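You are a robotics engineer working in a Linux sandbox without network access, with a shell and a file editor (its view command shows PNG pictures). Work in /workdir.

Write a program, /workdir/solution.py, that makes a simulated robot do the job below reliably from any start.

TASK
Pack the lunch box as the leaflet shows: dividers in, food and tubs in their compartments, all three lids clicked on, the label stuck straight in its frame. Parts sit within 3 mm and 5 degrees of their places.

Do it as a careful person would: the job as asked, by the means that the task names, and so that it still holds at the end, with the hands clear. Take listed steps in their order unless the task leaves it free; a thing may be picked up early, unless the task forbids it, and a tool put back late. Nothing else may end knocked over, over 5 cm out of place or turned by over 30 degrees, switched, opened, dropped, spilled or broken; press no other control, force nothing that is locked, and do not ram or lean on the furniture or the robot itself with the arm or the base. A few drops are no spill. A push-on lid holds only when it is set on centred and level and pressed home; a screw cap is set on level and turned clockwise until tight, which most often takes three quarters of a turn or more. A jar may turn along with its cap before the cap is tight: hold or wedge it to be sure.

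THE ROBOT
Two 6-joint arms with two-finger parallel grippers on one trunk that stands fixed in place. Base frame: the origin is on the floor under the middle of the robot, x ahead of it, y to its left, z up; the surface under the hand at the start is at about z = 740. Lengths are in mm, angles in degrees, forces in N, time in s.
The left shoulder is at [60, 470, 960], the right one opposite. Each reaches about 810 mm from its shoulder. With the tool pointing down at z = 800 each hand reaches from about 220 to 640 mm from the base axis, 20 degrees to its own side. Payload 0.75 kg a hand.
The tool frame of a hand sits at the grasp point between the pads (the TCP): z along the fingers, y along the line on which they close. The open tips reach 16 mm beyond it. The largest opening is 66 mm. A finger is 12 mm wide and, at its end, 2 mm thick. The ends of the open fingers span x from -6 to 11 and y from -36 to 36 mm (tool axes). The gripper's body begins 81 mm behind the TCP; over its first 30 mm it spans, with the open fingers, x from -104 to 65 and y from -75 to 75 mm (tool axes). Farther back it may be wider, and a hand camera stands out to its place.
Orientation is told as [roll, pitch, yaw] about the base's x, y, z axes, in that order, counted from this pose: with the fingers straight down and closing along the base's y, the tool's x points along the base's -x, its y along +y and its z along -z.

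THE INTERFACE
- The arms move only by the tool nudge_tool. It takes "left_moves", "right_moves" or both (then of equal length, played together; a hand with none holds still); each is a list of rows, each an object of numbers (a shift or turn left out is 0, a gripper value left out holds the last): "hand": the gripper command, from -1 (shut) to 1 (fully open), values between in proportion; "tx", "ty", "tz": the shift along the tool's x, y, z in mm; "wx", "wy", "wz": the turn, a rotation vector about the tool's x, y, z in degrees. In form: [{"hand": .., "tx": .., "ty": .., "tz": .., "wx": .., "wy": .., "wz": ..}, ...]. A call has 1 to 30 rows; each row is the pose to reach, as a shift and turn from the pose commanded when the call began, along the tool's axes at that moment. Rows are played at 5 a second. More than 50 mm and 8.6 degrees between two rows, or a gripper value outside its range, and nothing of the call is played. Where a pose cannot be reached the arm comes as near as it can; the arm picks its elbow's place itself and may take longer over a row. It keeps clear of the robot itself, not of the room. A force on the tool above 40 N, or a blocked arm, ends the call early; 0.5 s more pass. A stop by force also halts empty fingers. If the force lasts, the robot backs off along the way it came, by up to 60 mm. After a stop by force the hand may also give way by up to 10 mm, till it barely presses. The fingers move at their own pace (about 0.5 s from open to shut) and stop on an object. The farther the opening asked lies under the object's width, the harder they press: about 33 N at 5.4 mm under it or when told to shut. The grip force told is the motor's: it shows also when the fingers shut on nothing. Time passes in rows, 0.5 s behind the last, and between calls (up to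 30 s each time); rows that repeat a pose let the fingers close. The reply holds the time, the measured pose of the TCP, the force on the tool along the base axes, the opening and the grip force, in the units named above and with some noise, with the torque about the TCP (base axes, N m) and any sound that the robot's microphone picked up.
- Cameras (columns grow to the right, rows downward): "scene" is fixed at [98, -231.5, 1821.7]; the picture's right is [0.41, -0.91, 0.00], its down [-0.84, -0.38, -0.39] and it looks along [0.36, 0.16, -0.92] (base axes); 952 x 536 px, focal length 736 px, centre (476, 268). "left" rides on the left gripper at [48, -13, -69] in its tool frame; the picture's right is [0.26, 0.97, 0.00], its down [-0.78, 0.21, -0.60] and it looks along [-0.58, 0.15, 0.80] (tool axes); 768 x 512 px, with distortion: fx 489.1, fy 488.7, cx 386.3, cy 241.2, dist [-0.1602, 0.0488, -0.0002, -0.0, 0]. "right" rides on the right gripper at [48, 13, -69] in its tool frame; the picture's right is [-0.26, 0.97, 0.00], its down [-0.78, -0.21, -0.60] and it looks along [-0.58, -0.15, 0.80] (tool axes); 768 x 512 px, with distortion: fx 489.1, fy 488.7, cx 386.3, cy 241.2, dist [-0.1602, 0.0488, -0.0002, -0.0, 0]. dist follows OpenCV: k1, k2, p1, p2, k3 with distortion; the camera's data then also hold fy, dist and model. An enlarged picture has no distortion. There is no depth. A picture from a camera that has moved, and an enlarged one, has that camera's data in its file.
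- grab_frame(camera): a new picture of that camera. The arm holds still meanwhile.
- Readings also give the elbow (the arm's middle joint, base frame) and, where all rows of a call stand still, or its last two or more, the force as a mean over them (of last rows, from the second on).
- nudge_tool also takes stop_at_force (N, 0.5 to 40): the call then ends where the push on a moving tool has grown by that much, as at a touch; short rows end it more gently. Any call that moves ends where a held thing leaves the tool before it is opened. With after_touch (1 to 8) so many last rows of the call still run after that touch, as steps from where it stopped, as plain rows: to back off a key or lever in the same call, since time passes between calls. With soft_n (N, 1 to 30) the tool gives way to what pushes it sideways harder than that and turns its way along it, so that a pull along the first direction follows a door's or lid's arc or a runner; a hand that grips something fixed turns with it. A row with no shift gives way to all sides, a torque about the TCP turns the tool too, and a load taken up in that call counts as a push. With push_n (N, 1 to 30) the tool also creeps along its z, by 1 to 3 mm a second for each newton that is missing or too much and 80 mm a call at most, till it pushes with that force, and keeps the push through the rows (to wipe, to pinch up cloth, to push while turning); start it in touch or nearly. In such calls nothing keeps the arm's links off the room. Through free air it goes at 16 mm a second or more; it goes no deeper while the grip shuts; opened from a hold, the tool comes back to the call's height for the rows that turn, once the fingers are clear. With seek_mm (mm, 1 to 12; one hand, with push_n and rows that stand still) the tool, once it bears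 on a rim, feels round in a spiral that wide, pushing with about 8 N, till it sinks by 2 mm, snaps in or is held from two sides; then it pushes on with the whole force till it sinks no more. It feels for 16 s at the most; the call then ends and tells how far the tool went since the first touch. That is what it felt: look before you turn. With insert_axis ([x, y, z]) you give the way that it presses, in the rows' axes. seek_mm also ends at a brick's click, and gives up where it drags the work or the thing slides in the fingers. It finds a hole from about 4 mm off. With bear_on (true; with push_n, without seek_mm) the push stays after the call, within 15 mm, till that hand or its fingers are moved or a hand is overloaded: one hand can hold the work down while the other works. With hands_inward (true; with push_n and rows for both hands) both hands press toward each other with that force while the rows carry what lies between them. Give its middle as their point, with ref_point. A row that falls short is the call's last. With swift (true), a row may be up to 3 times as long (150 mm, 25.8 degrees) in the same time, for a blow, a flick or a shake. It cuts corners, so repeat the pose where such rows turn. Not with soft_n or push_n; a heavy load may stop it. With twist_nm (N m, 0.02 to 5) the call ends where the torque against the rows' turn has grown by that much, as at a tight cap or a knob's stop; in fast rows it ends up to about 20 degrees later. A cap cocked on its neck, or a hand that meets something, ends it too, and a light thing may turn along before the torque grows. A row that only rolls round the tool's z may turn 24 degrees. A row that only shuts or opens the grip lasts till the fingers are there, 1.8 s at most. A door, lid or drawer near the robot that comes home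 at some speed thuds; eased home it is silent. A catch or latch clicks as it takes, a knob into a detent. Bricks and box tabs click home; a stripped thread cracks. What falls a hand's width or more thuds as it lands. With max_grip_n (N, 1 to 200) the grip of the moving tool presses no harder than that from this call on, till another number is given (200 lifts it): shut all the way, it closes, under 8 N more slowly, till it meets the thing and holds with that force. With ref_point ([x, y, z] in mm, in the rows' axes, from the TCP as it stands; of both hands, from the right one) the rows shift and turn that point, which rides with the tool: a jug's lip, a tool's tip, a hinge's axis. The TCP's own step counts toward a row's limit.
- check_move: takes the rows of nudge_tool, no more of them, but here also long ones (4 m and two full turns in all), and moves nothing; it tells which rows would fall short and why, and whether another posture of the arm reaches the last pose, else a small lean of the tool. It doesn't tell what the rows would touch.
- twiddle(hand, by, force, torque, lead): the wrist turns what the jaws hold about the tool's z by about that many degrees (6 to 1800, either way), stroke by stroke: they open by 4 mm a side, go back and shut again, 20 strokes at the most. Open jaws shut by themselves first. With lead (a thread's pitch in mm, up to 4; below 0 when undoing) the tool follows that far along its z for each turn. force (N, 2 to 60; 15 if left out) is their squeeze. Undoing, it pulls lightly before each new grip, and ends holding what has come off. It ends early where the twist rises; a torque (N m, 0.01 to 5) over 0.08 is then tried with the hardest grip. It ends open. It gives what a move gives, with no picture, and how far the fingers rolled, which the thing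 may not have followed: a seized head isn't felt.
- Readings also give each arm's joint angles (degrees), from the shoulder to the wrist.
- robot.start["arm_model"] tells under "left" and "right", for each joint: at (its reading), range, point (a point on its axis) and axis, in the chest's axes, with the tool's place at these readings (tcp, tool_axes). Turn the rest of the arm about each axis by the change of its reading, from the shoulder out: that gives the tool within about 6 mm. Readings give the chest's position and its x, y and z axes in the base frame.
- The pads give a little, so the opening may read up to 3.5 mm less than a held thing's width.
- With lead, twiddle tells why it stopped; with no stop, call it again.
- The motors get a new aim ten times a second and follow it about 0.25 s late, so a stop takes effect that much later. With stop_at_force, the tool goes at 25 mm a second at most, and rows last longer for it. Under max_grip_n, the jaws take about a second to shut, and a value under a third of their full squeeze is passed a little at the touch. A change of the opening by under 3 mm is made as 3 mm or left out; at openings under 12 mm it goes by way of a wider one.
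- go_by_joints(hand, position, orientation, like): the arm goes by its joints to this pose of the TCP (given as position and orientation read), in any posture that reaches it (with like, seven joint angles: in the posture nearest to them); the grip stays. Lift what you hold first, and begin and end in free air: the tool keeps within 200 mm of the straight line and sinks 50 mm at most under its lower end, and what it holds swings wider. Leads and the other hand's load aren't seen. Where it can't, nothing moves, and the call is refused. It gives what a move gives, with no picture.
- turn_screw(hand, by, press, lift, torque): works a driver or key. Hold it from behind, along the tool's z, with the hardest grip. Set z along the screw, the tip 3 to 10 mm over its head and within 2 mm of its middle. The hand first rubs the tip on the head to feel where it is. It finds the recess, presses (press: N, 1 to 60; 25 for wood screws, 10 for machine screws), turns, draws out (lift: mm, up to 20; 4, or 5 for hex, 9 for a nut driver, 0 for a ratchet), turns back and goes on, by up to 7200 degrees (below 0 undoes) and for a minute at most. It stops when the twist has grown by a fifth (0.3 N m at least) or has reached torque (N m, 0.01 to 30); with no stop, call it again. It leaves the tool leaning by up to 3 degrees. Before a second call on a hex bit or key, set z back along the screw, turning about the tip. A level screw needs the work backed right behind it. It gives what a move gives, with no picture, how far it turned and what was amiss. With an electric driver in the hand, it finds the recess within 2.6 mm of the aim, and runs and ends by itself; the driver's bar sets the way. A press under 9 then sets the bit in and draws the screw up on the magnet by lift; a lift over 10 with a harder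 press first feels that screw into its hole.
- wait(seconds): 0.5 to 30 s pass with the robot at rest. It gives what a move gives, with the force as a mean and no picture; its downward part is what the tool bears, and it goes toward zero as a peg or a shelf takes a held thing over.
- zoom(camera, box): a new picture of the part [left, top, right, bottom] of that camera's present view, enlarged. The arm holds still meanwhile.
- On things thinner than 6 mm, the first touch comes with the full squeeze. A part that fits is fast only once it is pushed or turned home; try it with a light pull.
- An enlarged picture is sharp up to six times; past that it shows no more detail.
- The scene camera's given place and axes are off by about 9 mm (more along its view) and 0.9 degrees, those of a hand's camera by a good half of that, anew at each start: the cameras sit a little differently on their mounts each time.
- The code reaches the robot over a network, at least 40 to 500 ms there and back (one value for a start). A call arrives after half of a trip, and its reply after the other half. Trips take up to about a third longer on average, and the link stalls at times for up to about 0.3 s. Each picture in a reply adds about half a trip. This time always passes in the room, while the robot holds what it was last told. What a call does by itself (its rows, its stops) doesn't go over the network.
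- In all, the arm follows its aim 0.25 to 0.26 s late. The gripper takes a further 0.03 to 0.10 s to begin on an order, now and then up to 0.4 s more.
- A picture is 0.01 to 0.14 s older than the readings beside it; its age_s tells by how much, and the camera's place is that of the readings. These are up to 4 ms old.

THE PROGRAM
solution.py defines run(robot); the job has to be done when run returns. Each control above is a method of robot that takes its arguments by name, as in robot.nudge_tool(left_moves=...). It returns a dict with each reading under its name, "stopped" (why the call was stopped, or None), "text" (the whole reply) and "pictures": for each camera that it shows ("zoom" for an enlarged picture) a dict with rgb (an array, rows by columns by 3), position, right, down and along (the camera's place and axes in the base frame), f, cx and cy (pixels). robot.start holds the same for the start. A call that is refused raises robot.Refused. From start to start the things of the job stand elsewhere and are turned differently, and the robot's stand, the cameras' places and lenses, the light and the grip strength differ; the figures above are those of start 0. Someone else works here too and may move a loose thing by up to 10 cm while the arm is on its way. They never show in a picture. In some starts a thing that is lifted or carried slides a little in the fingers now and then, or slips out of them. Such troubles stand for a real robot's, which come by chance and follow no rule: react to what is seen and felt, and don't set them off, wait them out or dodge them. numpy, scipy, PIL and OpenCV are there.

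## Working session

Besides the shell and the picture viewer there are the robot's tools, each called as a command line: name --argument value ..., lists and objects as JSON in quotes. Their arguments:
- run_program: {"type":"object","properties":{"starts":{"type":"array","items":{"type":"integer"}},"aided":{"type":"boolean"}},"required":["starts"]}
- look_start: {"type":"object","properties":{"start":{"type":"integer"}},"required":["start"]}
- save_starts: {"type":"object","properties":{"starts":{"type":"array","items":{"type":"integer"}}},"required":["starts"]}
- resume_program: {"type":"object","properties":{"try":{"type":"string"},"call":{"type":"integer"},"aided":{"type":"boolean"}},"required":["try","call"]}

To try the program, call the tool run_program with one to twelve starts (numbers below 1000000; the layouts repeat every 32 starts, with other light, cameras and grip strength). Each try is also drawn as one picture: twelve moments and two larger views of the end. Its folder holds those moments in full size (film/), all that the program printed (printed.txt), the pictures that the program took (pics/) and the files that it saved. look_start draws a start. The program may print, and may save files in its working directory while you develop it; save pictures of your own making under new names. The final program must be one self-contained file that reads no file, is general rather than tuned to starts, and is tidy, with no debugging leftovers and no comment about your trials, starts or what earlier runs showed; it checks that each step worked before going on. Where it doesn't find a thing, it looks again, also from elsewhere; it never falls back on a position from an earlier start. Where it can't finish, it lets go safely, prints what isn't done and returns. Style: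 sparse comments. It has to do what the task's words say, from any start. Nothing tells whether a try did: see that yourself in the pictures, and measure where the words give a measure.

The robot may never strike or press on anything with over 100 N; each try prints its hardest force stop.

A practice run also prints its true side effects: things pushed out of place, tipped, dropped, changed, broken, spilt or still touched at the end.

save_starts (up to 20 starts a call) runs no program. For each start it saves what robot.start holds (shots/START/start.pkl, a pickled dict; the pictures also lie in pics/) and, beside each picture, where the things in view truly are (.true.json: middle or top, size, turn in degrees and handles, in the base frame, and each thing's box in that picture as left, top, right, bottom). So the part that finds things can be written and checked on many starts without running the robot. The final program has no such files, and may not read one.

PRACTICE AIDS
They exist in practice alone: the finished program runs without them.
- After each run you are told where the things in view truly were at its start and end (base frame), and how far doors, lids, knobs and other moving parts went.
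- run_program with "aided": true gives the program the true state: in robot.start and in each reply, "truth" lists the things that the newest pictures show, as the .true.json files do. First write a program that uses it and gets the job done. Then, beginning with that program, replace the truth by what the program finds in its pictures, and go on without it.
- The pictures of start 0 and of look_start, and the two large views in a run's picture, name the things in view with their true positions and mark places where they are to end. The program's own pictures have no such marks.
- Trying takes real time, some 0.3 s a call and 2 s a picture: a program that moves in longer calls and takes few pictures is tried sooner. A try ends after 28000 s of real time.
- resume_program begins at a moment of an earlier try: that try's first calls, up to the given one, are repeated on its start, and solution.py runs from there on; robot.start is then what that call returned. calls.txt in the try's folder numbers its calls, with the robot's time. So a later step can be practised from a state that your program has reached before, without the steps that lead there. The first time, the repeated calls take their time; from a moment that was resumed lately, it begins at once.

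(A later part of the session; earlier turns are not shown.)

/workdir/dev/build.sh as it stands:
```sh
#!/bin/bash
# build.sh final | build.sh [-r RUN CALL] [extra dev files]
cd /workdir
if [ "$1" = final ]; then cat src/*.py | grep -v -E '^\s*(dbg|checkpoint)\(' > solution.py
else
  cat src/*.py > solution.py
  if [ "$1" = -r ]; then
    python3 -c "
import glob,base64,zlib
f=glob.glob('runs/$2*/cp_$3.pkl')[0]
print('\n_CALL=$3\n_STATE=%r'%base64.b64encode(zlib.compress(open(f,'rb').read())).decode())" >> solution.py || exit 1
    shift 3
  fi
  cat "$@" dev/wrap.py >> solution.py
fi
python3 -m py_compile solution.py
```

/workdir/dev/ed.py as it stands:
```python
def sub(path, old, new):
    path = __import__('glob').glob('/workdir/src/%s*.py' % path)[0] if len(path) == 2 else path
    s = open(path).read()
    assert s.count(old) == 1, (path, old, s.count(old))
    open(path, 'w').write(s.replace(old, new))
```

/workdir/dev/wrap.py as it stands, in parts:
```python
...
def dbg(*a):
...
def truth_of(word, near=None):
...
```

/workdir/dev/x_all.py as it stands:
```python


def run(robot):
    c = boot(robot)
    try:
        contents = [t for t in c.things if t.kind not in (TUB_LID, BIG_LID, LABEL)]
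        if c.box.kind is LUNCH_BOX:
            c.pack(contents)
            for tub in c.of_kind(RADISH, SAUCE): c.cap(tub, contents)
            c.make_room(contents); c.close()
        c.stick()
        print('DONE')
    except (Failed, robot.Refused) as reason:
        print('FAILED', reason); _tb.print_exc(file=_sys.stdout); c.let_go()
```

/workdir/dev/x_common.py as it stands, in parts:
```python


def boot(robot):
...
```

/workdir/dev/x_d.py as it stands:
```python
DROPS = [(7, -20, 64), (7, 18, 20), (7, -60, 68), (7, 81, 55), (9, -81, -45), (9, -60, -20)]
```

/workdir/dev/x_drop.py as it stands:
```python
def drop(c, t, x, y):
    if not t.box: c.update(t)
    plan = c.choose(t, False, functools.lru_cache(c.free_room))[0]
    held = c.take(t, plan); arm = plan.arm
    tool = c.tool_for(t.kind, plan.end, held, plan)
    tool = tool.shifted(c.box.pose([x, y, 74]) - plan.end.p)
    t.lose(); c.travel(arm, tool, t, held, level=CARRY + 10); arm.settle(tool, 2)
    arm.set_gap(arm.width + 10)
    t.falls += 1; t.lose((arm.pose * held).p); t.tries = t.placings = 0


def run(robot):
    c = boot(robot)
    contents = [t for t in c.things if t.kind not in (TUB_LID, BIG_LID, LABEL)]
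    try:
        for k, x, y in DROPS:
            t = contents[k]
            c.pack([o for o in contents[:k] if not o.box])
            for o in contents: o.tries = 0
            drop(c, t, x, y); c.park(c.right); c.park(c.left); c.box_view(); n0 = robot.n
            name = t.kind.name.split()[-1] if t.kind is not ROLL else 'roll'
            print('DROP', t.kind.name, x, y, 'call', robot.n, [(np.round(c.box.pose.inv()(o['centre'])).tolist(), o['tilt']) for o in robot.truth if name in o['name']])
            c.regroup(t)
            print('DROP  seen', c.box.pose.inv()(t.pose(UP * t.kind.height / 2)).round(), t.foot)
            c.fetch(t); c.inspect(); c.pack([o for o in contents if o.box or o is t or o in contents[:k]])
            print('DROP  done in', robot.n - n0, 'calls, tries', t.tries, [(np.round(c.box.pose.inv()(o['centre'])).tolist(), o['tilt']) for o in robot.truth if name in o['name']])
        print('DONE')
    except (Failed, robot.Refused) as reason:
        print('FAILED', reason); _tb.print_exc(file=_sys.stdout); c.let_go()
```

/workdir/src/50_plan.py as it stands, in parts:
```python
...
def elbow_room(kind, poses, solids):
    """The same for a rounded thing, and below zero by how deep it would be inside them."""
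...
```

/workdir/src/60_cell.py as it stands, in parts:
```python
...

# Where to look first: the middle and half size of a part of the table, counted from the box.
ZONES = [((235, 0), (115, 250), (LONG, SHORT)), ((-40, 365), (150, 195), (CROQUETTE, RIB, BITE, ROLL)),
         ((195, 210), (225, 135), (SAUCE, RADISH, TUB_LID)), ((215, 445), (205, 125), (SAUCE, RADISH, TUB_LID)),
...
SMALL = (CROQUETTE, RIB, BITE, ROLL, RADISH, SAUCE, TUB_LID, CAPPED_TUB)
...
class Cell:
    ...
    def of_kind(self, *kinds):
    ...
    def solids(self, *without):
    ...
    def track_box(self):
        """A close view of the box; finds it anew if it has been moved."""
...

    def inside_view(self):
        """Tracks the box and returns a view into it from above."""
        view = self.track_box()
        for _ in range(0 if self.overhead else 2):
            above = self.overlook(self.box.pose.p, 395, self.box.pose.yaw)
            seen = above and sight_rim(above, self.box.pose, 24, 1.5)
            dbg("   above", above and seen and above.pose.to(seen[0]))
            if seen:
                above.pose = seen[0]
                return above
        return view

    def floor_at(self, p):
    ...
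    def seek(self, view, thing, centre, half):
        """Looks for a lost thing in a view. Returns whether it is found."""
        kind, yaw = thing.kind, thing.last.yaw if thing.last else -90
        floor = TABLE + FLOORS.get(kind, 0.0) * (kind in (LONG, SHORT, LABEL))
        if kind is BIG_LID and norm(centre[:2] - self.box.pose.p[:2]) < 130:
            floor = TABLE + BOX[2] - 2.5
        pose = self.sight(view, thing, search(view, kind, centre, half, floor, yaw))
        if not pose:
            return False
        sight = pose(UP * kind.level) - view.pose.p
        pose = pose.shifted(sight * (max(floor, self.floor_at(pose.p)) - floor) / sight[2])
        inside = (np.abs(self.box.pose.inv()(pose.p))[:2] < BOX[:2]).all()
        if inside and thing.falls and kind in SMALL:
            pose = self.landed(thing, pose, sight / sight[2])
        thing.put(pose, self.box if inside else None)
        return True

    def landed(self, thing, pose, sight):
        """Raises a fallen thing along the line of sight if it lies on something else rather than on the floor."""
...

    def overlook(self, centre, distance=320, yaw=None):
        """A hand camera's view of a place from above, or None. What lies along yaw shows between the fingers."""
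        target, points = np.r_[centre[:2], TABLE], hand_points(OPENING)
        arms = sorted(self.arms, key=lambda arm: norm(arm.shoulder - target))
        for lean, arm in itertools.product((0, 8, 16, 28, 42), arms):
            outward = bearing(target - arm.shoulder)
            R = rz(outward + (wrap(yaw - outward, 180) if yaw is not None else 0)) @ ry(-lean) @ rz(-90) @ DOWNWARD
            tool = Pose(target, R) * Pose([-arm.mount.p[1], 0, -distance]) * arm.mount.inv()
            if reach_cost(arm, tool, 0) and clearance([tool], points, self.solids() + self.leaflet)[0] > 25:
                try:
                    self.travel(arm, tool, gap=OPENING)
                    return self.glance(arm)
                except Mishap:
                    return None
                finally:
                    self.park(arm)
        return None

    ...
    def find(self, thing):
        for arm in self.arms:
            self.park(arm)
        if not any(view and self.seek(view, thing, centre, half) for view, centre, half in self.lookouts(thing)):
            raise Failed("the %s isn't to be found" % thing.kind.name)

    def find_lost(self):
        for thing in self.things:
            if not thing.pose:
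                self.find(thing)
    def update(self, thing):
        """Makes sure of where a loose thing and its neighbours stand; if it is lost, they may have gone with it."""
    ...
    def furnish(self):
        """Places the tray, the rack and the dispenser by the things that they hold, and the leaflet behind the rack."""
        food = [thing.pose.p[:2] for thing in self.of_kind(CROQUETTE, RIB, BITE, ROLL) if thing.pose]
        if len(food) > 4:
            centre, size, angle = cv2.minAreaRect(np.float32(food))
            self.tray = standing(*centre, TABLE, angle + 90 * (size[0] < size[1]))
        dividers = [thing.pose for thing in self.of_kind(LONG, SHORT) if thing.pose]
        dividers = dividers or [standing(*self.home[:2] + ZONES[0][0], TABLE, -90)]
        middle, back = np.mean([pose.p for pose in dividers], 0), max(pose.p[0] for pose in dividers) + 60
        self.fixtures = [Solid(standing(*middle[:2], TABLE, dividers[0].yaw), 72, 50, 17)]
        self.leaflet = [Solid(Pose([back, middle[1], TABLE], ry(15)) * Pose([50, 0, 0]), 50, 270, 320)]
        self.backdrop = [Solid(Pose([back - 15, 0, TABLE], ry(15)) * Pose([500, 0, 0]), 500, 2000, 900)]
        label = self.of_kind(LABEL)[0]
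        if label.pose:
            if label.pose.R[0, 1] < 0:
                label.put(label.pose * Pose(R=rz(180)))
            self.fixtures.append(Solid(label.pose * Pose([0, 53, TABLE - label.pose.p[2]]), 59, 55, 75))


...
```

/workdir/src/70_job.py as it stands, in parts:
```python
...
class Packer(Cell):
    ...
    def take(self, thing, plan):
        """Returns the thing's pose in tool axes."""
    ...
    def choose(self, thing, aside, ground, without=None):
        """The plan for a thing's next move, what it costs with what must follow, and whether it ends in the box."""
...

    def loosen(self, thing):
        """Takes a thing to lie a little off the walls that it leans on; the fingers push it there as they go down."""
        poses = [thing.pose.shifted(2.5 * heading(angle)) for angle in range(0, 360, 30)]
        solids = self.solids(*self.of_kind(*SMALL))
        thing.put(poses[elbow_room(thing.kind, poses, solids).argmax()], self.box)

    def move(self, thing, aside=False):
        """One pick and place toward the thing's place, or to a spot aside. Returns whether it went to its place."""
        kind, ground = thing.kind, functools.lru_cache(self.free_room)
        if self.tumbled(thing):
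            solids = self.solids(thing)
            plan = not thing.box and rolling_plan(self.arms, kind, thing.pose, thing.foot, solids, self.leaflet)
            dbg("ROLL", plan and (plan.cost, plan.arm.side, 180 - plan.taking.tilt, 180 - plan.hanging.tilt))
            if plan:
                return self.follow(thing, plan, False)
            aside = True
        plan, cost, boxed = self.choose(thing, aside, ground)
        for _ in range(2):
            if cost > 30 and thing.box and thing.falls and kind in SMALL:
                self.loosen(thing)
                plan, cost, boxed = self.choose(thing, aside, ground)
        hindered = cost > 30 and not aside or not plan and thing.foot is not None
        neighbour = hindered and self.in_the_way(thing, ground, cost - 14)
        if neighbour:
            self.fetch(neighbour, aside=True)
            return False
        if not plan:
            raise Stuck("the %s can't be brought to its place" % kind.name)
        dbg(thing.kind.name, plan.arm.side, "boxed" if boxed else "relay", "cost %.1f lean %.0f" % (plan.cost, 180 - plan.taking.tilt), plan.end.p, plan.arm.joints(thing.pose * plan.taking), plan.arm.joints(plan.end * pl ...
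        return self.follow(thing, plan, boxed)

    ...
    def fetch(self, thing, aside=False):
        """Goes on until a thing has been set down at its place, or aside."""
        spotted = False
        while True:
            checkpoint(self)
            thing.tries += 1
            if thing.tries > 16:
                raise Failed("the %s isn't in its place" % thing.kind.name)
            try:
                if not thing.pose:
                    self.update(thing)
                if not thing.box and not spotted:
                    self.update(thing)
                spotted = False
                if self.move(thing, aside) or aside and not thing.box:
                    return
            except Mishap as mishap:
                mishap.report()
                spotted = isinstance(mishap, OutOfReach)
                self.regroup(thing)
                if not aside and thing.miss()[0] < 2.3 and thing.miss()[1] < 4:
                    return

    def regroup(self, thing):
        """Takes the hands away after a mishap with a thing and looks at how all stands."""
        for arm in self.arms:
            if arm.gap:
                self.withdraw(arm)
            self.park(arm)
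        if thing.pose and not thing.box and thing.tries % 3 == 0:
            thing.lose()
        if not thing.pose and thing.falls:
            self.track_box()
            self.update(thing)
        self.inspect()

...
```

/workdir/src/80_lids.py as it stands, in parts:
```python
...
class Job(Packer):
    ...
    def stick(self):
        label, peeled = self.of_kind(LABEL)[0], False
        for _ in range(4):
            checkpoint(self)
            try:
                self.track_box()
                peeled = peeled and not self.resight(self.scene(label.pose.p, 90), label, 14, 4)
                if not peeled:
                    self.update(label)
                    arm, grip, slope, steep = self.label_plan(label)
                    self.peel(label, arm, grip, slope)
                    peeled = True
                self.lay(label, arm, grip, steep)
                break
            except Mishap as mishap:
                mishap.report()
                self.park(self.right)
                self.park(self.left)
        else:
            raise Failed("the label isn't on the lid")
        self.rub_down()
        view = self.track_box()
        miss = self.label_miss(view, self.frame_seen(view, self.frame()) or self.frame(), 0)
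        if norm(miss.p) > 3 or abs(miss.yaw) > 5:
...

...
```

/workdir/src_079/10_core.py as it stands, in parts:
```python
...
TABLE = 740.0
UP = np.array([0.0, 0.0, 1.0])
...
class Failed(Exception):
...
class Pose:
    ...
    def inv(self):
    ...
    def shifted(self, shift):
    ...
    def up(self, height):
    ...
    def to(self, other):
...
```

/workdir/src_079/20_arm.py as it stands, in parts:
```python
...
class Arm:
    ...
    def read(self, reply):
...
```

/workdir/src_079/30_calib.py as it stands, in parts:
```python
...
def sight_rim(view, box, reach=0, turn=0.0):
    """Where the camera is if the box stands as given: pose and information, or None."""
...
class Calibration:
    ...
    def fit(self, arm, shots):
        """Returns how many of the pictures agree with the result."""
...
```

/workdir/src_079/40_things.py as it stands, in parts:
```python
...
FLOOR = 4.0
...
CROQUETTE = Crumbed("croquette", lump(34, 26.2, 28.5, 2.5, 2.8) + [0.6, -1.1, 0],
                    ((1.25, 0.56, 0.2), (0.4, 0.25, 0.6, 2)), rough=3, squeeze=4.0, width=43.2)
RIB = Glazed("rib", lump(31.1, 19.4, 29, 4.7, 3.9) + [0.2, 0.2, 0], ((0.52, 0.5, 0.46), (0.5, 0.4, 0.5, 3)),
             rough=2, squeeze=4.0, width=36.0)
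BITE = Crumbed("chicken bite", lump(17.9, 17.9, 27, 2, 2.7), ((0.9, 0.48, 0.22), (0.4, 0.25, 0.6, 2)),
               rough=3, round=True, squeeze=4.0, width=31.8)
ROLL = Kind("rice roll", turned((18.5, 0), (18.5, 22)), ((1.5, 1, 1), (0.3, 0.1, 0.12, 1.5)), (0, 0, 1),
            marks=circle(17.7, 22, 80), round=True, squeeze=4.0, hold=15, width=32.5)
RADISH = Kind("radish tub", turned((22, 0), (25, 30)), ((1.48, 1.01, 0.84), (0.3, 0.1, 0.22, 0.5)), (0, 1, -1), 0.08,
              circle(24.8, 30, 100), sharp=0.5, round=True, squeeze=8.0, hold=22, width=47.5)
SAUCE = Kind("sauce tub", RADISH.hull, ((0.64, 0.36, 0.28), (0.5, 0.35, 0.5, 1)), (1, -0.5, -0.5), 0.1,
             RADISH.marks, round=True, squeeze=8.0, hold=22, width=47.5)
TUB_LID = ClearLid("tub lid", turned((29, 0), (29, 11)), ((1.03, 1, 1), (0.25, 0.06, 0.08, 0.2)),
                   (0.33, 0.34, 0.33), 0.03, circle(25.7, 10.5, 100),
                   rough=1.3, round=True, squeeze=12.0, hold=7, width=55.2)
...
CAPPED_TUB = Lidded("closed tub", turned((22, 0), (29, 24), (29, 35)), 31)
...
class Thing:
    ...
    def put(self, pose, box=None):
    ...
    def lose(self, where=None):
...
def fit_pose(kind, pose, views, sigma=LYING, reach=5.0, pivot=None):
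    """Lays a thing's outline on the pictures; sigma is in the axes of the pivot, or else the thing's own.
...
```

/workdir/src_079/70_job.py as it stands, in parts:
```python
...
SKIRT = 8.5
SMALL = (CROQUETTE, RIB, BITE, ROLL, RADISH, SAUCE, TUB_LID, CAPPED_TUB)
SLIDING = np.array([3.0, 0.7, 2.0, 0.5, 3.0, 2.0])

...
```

```bash
cd /workdir; grep -E "DROP|FAILED|mishap|cost|grip|LOOK|landed|ROLL" runs/086_start421/dev.txt | sed -E 's/ +/ /g; s/(lean [0-9]+).*/\1/' | cut -c1-150 | head -48
```

```text
[338] grip [ 1.66 0.53 -0.68 -0.19 -0.02 0.04] width 33.1 force 2.1
DROP chicken bite -20 64 call 345 [([104.0, 60.0, 18.0], 0), ([-18.0, 70.0, 36.0], 33), ([66.0, 59.0, 18.0], 0)]
[348] landed [-7.36 -8.15 -8.88 -9.15 -8.87 -8.07 -6.8 -5.16 -3.23 -1.71 -1.28 -0.28 1.21 3.06 5.18 7.5 9.96]
[350] LOOK [ 374.34 -196.7 768. ] [([378.0, -200.0, 776.0], -119.0, 33)] None
DROP seen [-22. 67. 41.] None
[351] LOOK [ 374.34 -196.7 768. ] [([378.0, -200.0, 776.0], -119.0, 33)] None
[351] chicken bite right boxed cost 25.3 lean 10
[364] grip [ 2.27 1.85 1.75 0.39 -0.3 0.16] width 0.0 force 2.8
[366] mishap the fingers missed the chicken bite
[370] LOOK [ 374.55 -196.61 768. ] [([382.0, -200.0, 762.0], -83.0, 80)] [-0.78 -0.4 -0.48]
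[371] LOOK [ 374.55 -196.61 768. ] [([382.0, -200.0, 762.0], -83.0, 80)] [-0.78 -0.4 -0.48]
[371] ROLL False
[372] chicken bite right relay cost 9.5 lean 24
[382] grip [ 1.34 0.79 -0.23 0.12 -0.05 -0.51] width 0.6 force 0.2
[384] mishap the fingers missed the chicken bite
[388] LOOK [ 374.55 -195.96 768. ] [([382.0, -199.0, 762.0], -90.0, 78)] [-0.72 -0.46 -0.53]
[389] LOOK [ 374.55 -195.96 768. ] [([382.0, -199.0, 762.0], -90.0, 78)] [-0.72 -0.46 -0.53]
[389] ROLL False
[390] chicken bite right relay cost 9.5 lean 24
[400] grip [0.18 0.45 0.9 0.32 0.02 0.01] width 0.0 force 23.0
[402] mishap the fingers missed the chicken bite
[406] LOOK [ 374.53 -195.96 768. ] [([382.0, -199.0, 762.0], -90.0, 78)] [-0.72 -0.46 -0.53]
[407] LOOK [ 374.53 -195.96 768. ] [([382.0, -199.0, 762.0], -90.0, 78)] [-0.72 -0.46 -0.53]
[407] ROLL False
[408] chicken bite right relay cost 9.5 lean 24
[420] grip [ 1.36 -0.02 -0.67 -0.17 -0.42 -0.33] width 0.0 force 0.7
[422] mishap the fingers missed the chicken bite
[426] LOOK [ 374.62 -195.87 768. ] [([382.0, -199.0, 761.0], -94.0, 77)] [-0.72 -0.46 -0.53]
[427] LOOK [ 374.62 -195.87 768. ] [([382.0, -199.0, 761.0], -94.0, 77)] [-0.72 -0.46 -0.53]
[427] ROLL False
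[428] chicken bite right relay cost 9.5 lean 24
[442] grip [-0.5 -1.22 0.13 -0.23 0.09 0.95] width 0.0 force 0.0
[444] mishap the fingers missed the chicken bite
[448] LOOK [ 374.59 -195.88 768. ] [([382.0, -199.0, 761.0], -94.0, 77)] [-0.72 -0.46 -0.53]
[449] LOOK [ 374.59 -195.88 768. ] [([382.0, -199.0, 761.0], -94.0, 77)] [-0.72 -0.46 -0.53]
[449] ROLL False
[450] chicken bite right relay cost 9.5 lean 24
[459] grip [ 0.42 1.06 0.44 -0.05 -0.06 0.14] width 0.0 force 23.0
[461] mishap the fingers missed the chicken bite
[465] LOOK [ 374.6 -195.87 768. ] [([382.0, -199.0, 761.0], -94.0, 77)] [-0.72 -0.46 -0.53]
[466] LOOK [ 374.6 -195.87 768. ] [([382.0, -199.0, 761.0], -94.0, 77)] [-0.72 -0.46 -0.53]
[466] ROLL False
[467] chicken bite right relay cost 9.5 lean 24
[477] grip [-0.05 0.95 0.7 -0.24 -0.15 0.84] width 0.0 force 23.1
[479] mishap the fingers missed the chicken bite
[483] LOOK [ 374.6 -195.88 768. ] [([382.0, -199.0, 761.0], -94.0, 77)] [-0.72 -0.46 -0.53]
[484] LOOK [ 374.6 -195.88 768. ] [([382.0, -199.0, 761.0], -94.0, 77)] [-0.72 -0.46 -0.53]
[484] ROLL False
```

```bash
cd /workdir && python3 - <<'E'
exec(open('dev/ed.py').read())
s=open('src/60_cell.py').read()
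a=s.index('        if inside and thing.falls and kind in SMALL:'); b=s.index('    def overlook(self')
s=s[:a]+'''        thing.put(pose, self.box if inside else None)
        return True

'''+s[b:]
open('src/60_cell.py','w').write(s)
sub('60','''    def inside_view(self):
        """Tracks the box and returns a view into it from above."""
        view = self.track_box()
        for _ in range(0 if self.overhead else 2):
            above = self.overlook(self.box.pose.p, 395, self.box.pose.yaw)
            seen = above and sight_rim(above, self.box.pose, 24, 1.5)
            dbg("   above", above and seen and above.pose.to(seen[0]))
            if seen:
                above.pose = seen[0]
                return above
        return view
''','''    def from_above(self, x=0.0):
        """A hand camera's view into the box from above this place along it, or None."""
        for _ in range(2):
            view = self.overlook(self.box.pose([x, 0, 0]), 395, self.box.pose.yaw)
            seen = view and sight_rim(view, self.box.pose, 24, 1.5)
            dbg("   above", view and seen and view.pose.to(seen[0]))
            if seen:
                view.pose = seen[0]
                return view
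        return None

    def inside_view(self):
        """Tracks the box and returns a view into it from above."""
        view = self.track_box()
        return not self.overhead and self.from_above() or view
''')
sub('70','''        kind, ground = thing.kind, functools.lru_cache(self.free_room)
''','''        kind, ground = thing.kind, functools.lru_cache(self.free_room)
        fallen = thing.box and thing.falls and kind in SMALL and kind is not TUB_LID
        if fallen and (thing.seat.p[2] > FLOOR + 1 or elbow_room(kind, [thing.pose], self.solids(thing))[0] < -3.5):
            self.measure_height(thing)
''')
sub('70','''            if cost > 30 and thing.box and thing.falls and kind in SMALL:''','''            if fallen and cost > 20:''')
sub('70','''    def loosen(self, thing):''','''    def measure_height(self, thing):
        """A fallen thing may have come to lie on others; views from two more sides show how high."""
        views = [view for view in (self.inside_view(), self.from_above(-80), self.from_above(80)) if view]
        sight = thing.pose(UP * thing.kind.level) - views[0].pose.p
        fits = [fit_pose(thing.look, thing.pose.shifted(sight * (FLOOR + rise - thing.seat.p[2]) / sight[2]), views,
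                         [3, 3, 8, 0.01, 0.01, 8], 3.0) for rise in range(0, 41, 5)]
        dbg("   heights", [(self.box.pose.inv()(fit[0](UP * thing.kind.height / 2)).round(1).tolist(), round(fit[1], 2)) for fit in fits], [(self.box.pose.inv()(t[0]).round(1), t[2]) for t in truth_of("", thing.pose.p + 25 * UP)])
        pose = max(fits, key=lambda fit: fit[1])[0]
        thing.put(pose.up(max(0, TABLE + FLOOR - pose.p[2])), self.box)

    def loosen(self, thing):''')
E
grep -n "def truth_of" -A8 dev/wrap.py | cut -c1-220
sed -i 's/c.fetch(t); c.inspect()/t.tries = 11; c.fetch(t); c.inspect()/' dev/x_drop.py; dev/build.sh -r 080_start421 330 dev/x_common.py dev/x_d.py dev/x_drop.py
```

```text
8:def truth_of(word, near=None):
9-    ts = [t for t in (getattr(_R[0], 'truth', None) or []) if word in t['name']]
10-    if near is not None: ts = sorted(ts, key=lambda t: norm(np.array(t['centre'][:2]) - near[:2]))[:1]
11-    return [(t['centre'], t['yaw'], t['tilt']) for t in ts]
12-class _P(_pickle.Pickler):
13-    def persistent_id(s, o):
14-        if o is _R[0]: return 'robot'
15-        if isinstance(o, (type, Kind)):
16-            for k, v in list(globals().items()):
```

resume_program --try "runs/080_start421" --call 330 --aided true

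```text
start 421: the program ran to its end; ended at 680 s after 20 calls; force stops 0; side effects: none; picture: runs/087_start421/film.png
truly, at the start (base frame, mm): cream lunch box middle [299.0, -238.0, 765.0], turned -85.0 degrees; long divider middle [515.0, -206.0, 766.0], turned -102.0 degrees; short divider middle [446.0, -192.0, 766.0], turned -102.0 degrees; short divider middle [480.0, -199.0, 766.0], turned -102.0 degrees; small croquette middle [338.0, 209.0, 759.0], turned -84.0 degrees; glazed rib middle [349.0, 109.0, 758.0], turned -84.0 degrees; rice roll slice middle [358.0, 14.0, 755.0], turned -84.0 degrees; rice roll slice middle [282.0, 7.0, 755.0], turned -84.0 degrees; chicken bite middle [261.0, 205.0, 758.0], turned -84.0 degrees; chicken bite middle [267.0, 139.0, 758.0], turned -84.0 degrees; chicken bite middle [274.0, 72.0, 758.0], turned -84.0 degrees; radish tub middle [622.0, 123.0, 755.0], turned 12.0 degrees; sauce tub middle [474.0, 216.0, 755.0], turned -62.0 degrees; lunch box label middle [508.0, -510.0, 815.0], turned -89.0 degrees; round tub lid middle [488.0, 2.0, 745.0], turned -18.0 degrees; round tub lid middle [518.0, 116.0, 745.0], turned -173.0 degrees
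truly, at the end (base frame, mm): cream lunch box middle [310.0, -230.0, 765.0], turned -85.0 degrees; long divider middle [310.0, -229.0, 764.0], turned -85.0 degrees; short divider middle [314.0, -270.0, 764.0], turned -175.0 degrees; short divider middle [306.0, -189.0, 764.0], turned -175.0 degrees; small croquette middle [346.0, -145.0, 759.0], turned -85.0 degrees; glazed rib middle [354.0, -226.0, 758.0], turned -84.0 degrees; rice roll slice middle [358.0, 14.0, 755.0], turned -84.0 degrees; rice roll slice middle [282.0, 7.0, 755.0], turned -84.0 degrees; chicken bite middle [380.0, -323.0, 758.0], turned -108.0 degrees; chicken bite middle [377.0, -200.0, 776.0], turned -112.0 degrees; chicken bite middle [375.0, -285.0, 758.0], turned -139.0 degrees; radish tub middle [622.0, 123.0, 755.0], turned 12.0 degrees; sauce tub middle [474.0, 216.0, 755.0], turned -62.0 degrees; lunch box label middle [508.0, -510.0, 815.0], turned -89.0 degrees; round tub lid middle [488.0, 2.0, 745.0], turned -18.0 degrees; round tub lid middle [518.0, 116.0, 745.0], turned -173.0 degrees
t); _run(_R[0])
                         ~~~~^^^^^^^
  File "solution.py", line 2759, in run
    print('DROP  seen', c.box.pose.inv()(t.pose(UP * t.kind.height / 2)).round(), t.foot)
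                                         ~~~~~~^^^^^^^^^^^^^^^^^^^^^^^^
TypeError: 'NoneType' object is not callable
```

```bash
cd /workdir && grep -E "DROP|traced|lies chick|LOOK" runs/087_start421/dev.txt | tail -12 | sed -E 's/ +/ /g' | cut -c1-150
```

```text
[331] traced rice roll [354.1 19.7 744. ] -0.0 fit 1.00 vis 1.00 like 0.83 [([358.0, 14.0, 755.0], -84.0, 0)]
[334] traced chicken bite [280.74 76.84 744. ] 0.0 fit 0.99 vis 1.00 like 0.80 [([286.0, 74.0, 758.0], -84.0, 0)]
DROP chicken bite -20 64 call 346 [([104.0, 60.0, 18.0], 0), ([-18.0, 69.0, 36.0], 26), ([66.0, 59.0, 18.0], 0)]
[349] traced chicken bite [ 381.45 -194.6 740. ] -0.0 fit 0.90 vis 1.00 like 0.79 [([377.0, -200.0, 776.0], -112.0, 26)]
[350] traced croquette [ 344.65 -140.26 744. ] -83.5 fit 0.98 vis 1.00 like 0.86 [([346.0, -145.0, 759.0], -85.0, 0)]
[350] traced rib [ 353.84 -221.64 744. ] -84.0 fit 0.98 vis 0.82 like 0.88 [([354.0, -226.0, 758.0], -84.0, 0)]
[350] traced chicken bite [ 376.92 -280.52 744. ] 0.0 fit 0.94 vis 0.71 like 0.93 [([375.0, -285.0, 758.0], -139.0, 0)]
[350] lies chicken bite True [ 0.1 -0.35] 30.0 ('true', array([-0.8, -1.6, 0.5]), -54, 0)
[350] traced chicken bite [ 382.24 -318.24 744. ] -0.0 fit 0.99 vis 0.92 like 0.85 [([380.0, -323.0, 758.0], -108.0, 0)]
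[350] lies chicken bite True [-0.83 1.03] 60.0 ('true', array([-1.5, -0.1, 0.5]), -23, 0)
[350] lies chicken bite False [-104.37 47.97] 84.1 ('true', array([-104.7, 44.2, 18.5]), -27, 26)
 print('DROP seen', c.box.pose.inv()(t.pose(UP * t.kind.height / 2)).round(), t.foot)
```

```bash
cd /workdir && python3 - <<'E'
exec(open('dev/ed.py').read())
s=open('src/70_job.py').read()
a=s.index('    def measure_height('); b=s.index('    def loosen(self')
m=s[a:b]; open('src/70_job.py','w').write(s[:a]+s[b:])
sub('70','''        fallen = thing.box and thing.falls and kind in SMALL and kind is not TUB_LID
        if fallen and (thing.seat.p[2] > FLOOR + 1 or elbow_room(kind, [thing.pose], self.solids(thing))[0] < -3.5):
            self.measure_height(thing)
''','')
sub('70','''            if fallen and cost > 20:''','''            if cost > 20 and thing.box and thing.falls and kind in FOOD:''')
sub('70','''        if thing.pose and not thing.box and thing.tries % 3 == 0:
            thing.lose()
''','''        perched = thing.box and thing.kind in FOOD and thing.seat.p[2] > FLOOR + 1
        if perched or thing.pose and not thing.box and thing.tries % 3 == 0:
            thing.lose()
''')
sub('60','''SMALL = (CROQUETTE, RIB, BITE, ROLL, RADISH, SAUCE, TUB_LID, CAPPED_TUB)
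''','')
sub('60','''# Where to look first''','''FOOD = (CROQUETTE, RIB, BITE, ROLL)
SMALL = FOOD + (RADISH, SAUCE, TUB_LID, CAPPED_TUB)
# Where to look first''')
sub('60','''((-40, 365), (150, 195), (CROQUETTE, RIB, BITE, ROLL)),''','''((-40, 365), (150, 195), FOOD),''')
sub('60','''self.of_kind(CROQUETTE, RIB, BITE, ROLL) if''','''self.of_kind(*FOOD) if''')
sub('60','''            raise Failed("the %s isn't to be found" % thing.kind.name)

''','''            raise Failed("the %s isn't to be found" % thing.kind.name)
        if thing.box and thing.kind in FOOD and elbow_room(thing.kind, [thing.pose], self.solids(thing))[0] < -3.5:
            self.measure_height(thing)

'''+m)
E
dev/build.sh -r 080_start421 330 dev/x_common.py dev/x_d.py dev/x_drop.py
```

```text
(no output)
```

resume_program --try "runs/080_start421" --call 330 --aided true

```text
start 421: the program ran to its end; ended at 673 s after 12 calls; force stops 0; side effects: none; picture: runs/088_start421/film.png
truly, at the start (base frame, mm): cream lunch box middle [299.0, -238.0, 765.0], turned -85.0 degrees; long divider middle [515.0, -206.0, 766.0], turned -102.0 degrees; short divider middle [446.0, -192.0, 766.0], turned -102.0 degrees; short divider middle [480.0, -199.0, 766.0], turned -102.0 degrees; small croquette middle [338.0, 209.0, 759.0], turned -84.0 degrees; glazed rib middle [349.0, 109.0, 758.0], turned -84.0 degrees; rice roll slice middle [358.0, 14.0, 755.0], turned -84.0 degrees; rice roll slice middle [282.0, 7.0, 755.0], turned -84.0 degrees; chicken bite middle [261.0, 205.0, 758.0], turned -84.0 degrees; chicken bite middle [267.0, 139.0, 758.0], turned -84.0 degrees; chicken bite middle [274.0, 72.0, 758.0], turned -84.0 degrees; radish tub middle [622.0,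 123.0, 755.0], turned 12.0 degrees; sauce tub middle [474.0, 216.0, 755.0], turned -62.0 degrees; lunch box label middle [508.0, -510.0, 815.0], turned -89.0 degrees; round tub lid middle [488.0, 2.0, 745.0], turned -18.0 degrees; round tub lid middle [518.0, 116.0, 745.0], turned -173.0 degrees
truly, at the end (base frame, mm): cream lunch box middle [310.0, -230.0, 765.0], turned -85.0 degrees; long divider middle [310.0, -230.0, 764.0], turned -85.0 degrees; short divider middle [314.0, -270.0, 764.0], turned -175.0 degrees; short divider middle [306.0, -190.0, 764.0], turned -175.0 degrees; small croquette middle [346.0, -145.0, 759.0], turned -85.0 degrees; glazed rib middle [354.0, -226.0, 758.0], turned -84.0 degrees; rice roll slice middle [358.0, 14.0, 755.0], turned -84.0 degrees; rice roll slice middle [282.0, 7.0, 755.0], turned -84.0 degrees; chicken bite middle [380.0, -323.0, 758.0], turned -108.0 degrees; chicken bite middle [287.0, 75.0, 758.0], turned -78.0 degrees; chicken bite middle [375.0, -285.0, 758.0], turned -139.0 degrees; radish tub middle [622.0, 123.0, 755.0], turned 12.0 degrees; sauce tub middle [474.0, 216.0, 755.0], turned -62.0 degrees; lunch box label middle [508.0, -510.0, 815.0], turned -89.0 degrees; round tub lid middle [488.0, 2.0, 745.0], turned -18.0 degrees; round tub lid middle [518.0, 116.0, 745.0], turned -173.0 degrees
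```

```bash
cd /workdir; grep -E "DROP|FAILED|mishap|cost|grip|heights|ROLL" runs/088_start421/dev.txt | sed -E 's/ +/ /g; s/(lean [0-9]+).*/\1/' | cut -c1-330 | head -40
```

```text
[339] grip [ 1.43 0.96 4.02 -0.19 0.12 -0.16] width 31.1 force 4.5
FAILED the fingers missed the chicken bite
```

```bash
cd /workdir && python3 - <<'E'
s=open('dev/x_drop.py').read()
s=s.replace('''    if not t.box: c.update(t)
    plan = c.choose(t, False, functools.lru_cache(c.free_room))[0]
    held = c.take(t, plan); arm = plan.arm
''','''    for _ in range(4):
        try:
            if not t.box: c.update(t)
            plan = c.choose(t, False, functools.lru_cache(c.free_room))[0]
            held = c.take(t, plan); arm = plan.arm
            break
        except Mishap: t.tries = 1; c.regroup(t)
''')
open('dev/x_drop.py','w').write(s)
E
dev/build.sh -r 080_start421 330 dev/x_common.py dev/x_d.py dev/x_drop.py
```

```text
(no output)
```

resume_program --try "runs/080_start421" --call 330 --aided true

```text
start 421: the program ran to its end; ended at 1219 s after 279 calls; force stops 0; side effects: none; picture: runs/089_start421/film.png
truly, at the start (base frame, mm): cream lunch box middle [299.0, -238.0, 765.0], turned -85.0 degrees; long divider middle [515.0, -206.0, 766.0], turned -102.0 degrees; short divider middle [446.0, -192.0, 766.0], turned -102.0 degrees; short divider middle [480.0, -199.0, 766.0], turned -102.0 degrees; small croquette middle [338.0, 209.0, 759.0], turned -84.0 degrees; glazed rib middle [349.0, 109.0, 758.0], turned -84.0 degrees; rice roll slice middle [358.0, 14.0, 755.0], turned -84.0 degrees; rice roll slice middle [282.0, 7.0, 755.0], turned -84.0 degrees; chicken bite middle [261.0, 205.0, 758.0], turned -84.0 degrees;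 chicken bite middle [267.0, 139.0, 758.0], turned -84.0 degrees; chicken bite middle [274.0, 72.0, 758.0], turned -84.0 degrees; radish tub middle [622.0, 123.0, 755.0], turned 12.0 degrees; sauce tub middle [474.0, 216.0, 755.0], turned -62.0 degrees; lunch box label middle [508.0, -510.0, 815.0], turned -89.0 degrees; round tub lid middle [488.0, 2.0, 745.0], turned -18.0 degrees; round tub lid middle [518.0, 116.0, 745.0], turned -173.0 degrees
truly, at the end (base frame, mm): cream lunch box middle [310.0, -230.0, 765.0], turned -85.0 degrees; long divider middle [309.0, -230.0, 764.0], turned -85.0 degrees; short divider middle [313.0, -270.0, 764.0], turned -175.0 degrees; short divider middle [306.0, -190.0, 764.0], turned -175.0 degrees; small croquette middle [346.0, -145.0, 759.0], turned -85.0 degrees; glazed rib middle [353.0, -226.0, 758.0], turned -84.0 degrees; rice roll slice middle [358.0, 14.0, 755.0], turned -84.0 degrees; rice roll slice middle [282.0, 7.0, 755.0], turned -84.0 degrees; chicken bite middle [381.0, -323.0, 758.0], turned -108.0 degrees; chicken bite middle [339.0, -309.0, 759.0], turned -47.0 degrees; chicken bite middle [375.0, -284.0, 758.0], turned -144.0 degrees; radish tub middle [622.0, 123.0, 755.0], turned 12.0 degrees; sauce tub middle [474.0, 216.0, 755.0], turned -62.0 degrees; lunch box label middle [508.0, -510.0, 815.0], turned -89.0 degrees; round tub lid middle [488.0, 2.0, 745.0], turned -18.0 degrees; round tub lid middle [518.0, 116.0, 745.0], turned -173.0 degrees
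```

```bash
cd /workdir; grep -E "DROP|FAILED|mishap|cost|grip|heights|ROLL" runs/089_start421/dev.txt | sed -E 's/ +/ /g; s/(lean [0-9]+).*/\1/' | cut -c1-330 | head -40
```

```text
[338] grip [ 1.4 0.96 -2.26 -0.12 -0.23 -0.06] width 32.8 force 4.7
DROP chicken bite -20 64 call 346 [([104.0, 60.0, 18.0], 0), ([-19.0, 68.0, 37.0], 22), ([66.0, 59.0, 18.0], 0)]
[358] heights [([-23.1, 67.4, 36.9], 0.9), ([-23.1, 67.3, 37.3], 0.89), ([-23.1, 67.3, 37.5], 0.9), ([-23.1, 67.2, 37.8], 0.9), ([-23.1, 67.1, 38.1], 0.9), ([-23.1, 67.1, 38.3], 0.9), ([-23.1, 67.0, 38.6], 0.9), ([-23.0, 67.0, 38.9], 0.9), ([-23.1, 66.9, 39.1], 0.9)] [(array([-18.6, 68.4, 37. ]), 22)]
DROP seen [-22. 67. 39.] None
[361] chicken bite right boxed cost 16.8 lean 5
[372] grip [ 0.39 0.28 -1.59 0.18 -0.17 0.17] width 30.2 force 2.9
[373] mishap the chicken bite slipped out
[380] chicken bite right boxed cost 14.6 lean 10
[391] grip [ 0.79 -0.72 0.24 0. -0.13 -0.14] width 31.7 force 4.3
DROP done in 55 calls, tries 13 [([105.0, 60.0, 18.0], 0), ([85.0, 23.0, 18.0], 0), ([66.0, 59.0, 18.0], 0)]
[411] grip [ 0.97 1.51 -0.37 0.38 -0.2 -0.52] width 33.1 force 4.7
DROP chicken bite 18 20 call 417 [([105.0, 60.0, 18.0], 0), ([25.0, 15.0, 20.0], 88), ([66.0, 59.0, 18.0], 0)]
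[446] heights [([20.5, 16.4, 21.0], 0.72), ([20.5, 16.4, 21.3], 0.72), ([20.5, 16.4, 21.4], 0.72), ([20.6, 16.2, 22.3], 0.73), ([20.6, 16.0, 23.2], 0.72), ([20.6, 16.1, 23.0], 0.73), ([20.5, 16.0, 24.1], 0.71), ([20.4, 15.3, 29.3], 0.63), ([19.5, 9.1, 60.4], 0.34)] [(array([25.1, 15.2, 20. ]), 88)]
DROP seen [19. 20. 22.] None
[450] chicken bite right boxed cost 39.5 lean 23
[459] grip [ 0.68 -0.01 -1.51 0.22 -0.02 0.28] width 29.4 force 5.0
[479] rib right boxed cost 10.1 lean 6
[488] grip [ 0.7 0.26 -0.14 0.16 -0.12 0.09] width 36.5 force 4.8
[498] ROLL False
[499] chicken bite right relay cost 10.3 lean 0
[508] grip [ 0.67 -0.22 0.55 0.07 -0.22 -0.3 ] width 33.5 force 3.1
[516] chicken bite right boxed cost 26.5 lean 24
[532] grip [ 1.15 0.63 0.61 0.13 -0.58 0.78] width 29.7 force 3.3
[541] ROLL (np.float64(3.58836334710624), 'left', 40.000000000000654, 40.000000000000654)
[549] grip [-0.5 1.12 -1.62 0.46 0.38 0.41] width 34.2 force 3.3
[558] chicken bite right boxed cost 3.7 lean 0
[567] grip [ 0.24 1.09 1.14 0.13 -0.16 -0.08] width 31.6 force 4.4
[569] mishap the chicken bite slipped out
[582] heights [([8.6, 68.5, 41.6], 0.85), ([8.6, 68.5, 41.8], 0.85), ([8.6, 68.4, 41.9], 0.85), ([8.6, 68.4, 42.0], 0.85), ([8.6, 68.4, 42.1], 0.85), ([8.6, 68.3, 42.3], 0.85), ([8.6, 68.3, 42.5], 0.85), ([8.6, 68.3, 42.7], 0.86), ([8.6, 68.2, 42.8], 0.86)] [(array([13.4, 66.6, 42. ]), 58)]
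[585] chicken bite right boxed cost 2.0 lean 0
[596] grip [ 0.89 0.85 -0.28 0.23 -0.09 0.09] width 30.7 force 3.1
FAILED the chicken bite isn't in its place
```

```bash
cd /workdir && python3 - <<'E'
exec(open('dev/ed.py').read())
sub('60','for rise in range(0, 41, 5)]','for rise in (0, 12, 24, 36)]')
sub('70','if thing.tries > 16:','if thing.tries > 22:')
E
dev/build.sh final && python3 dev/lint.py 120; dev/build.sh dev/x_common.py dev/x_all.py; cat dev/sum.sh
```

```text
undefined set()
2673 lines; long: [] over120: 0
#!/bin/bash
# sum.sh RUN : troubles of each start
for d in /workdir/runs/$(printf %03d $1)_*; do echo "== $(basename $d)"; grep -E "mishap|FAILED|DONE|<call.*(stopped|reach)|refused|Error|MISSING|^real" $d/dev.txt | cut -c1-${2:-130}; done
```

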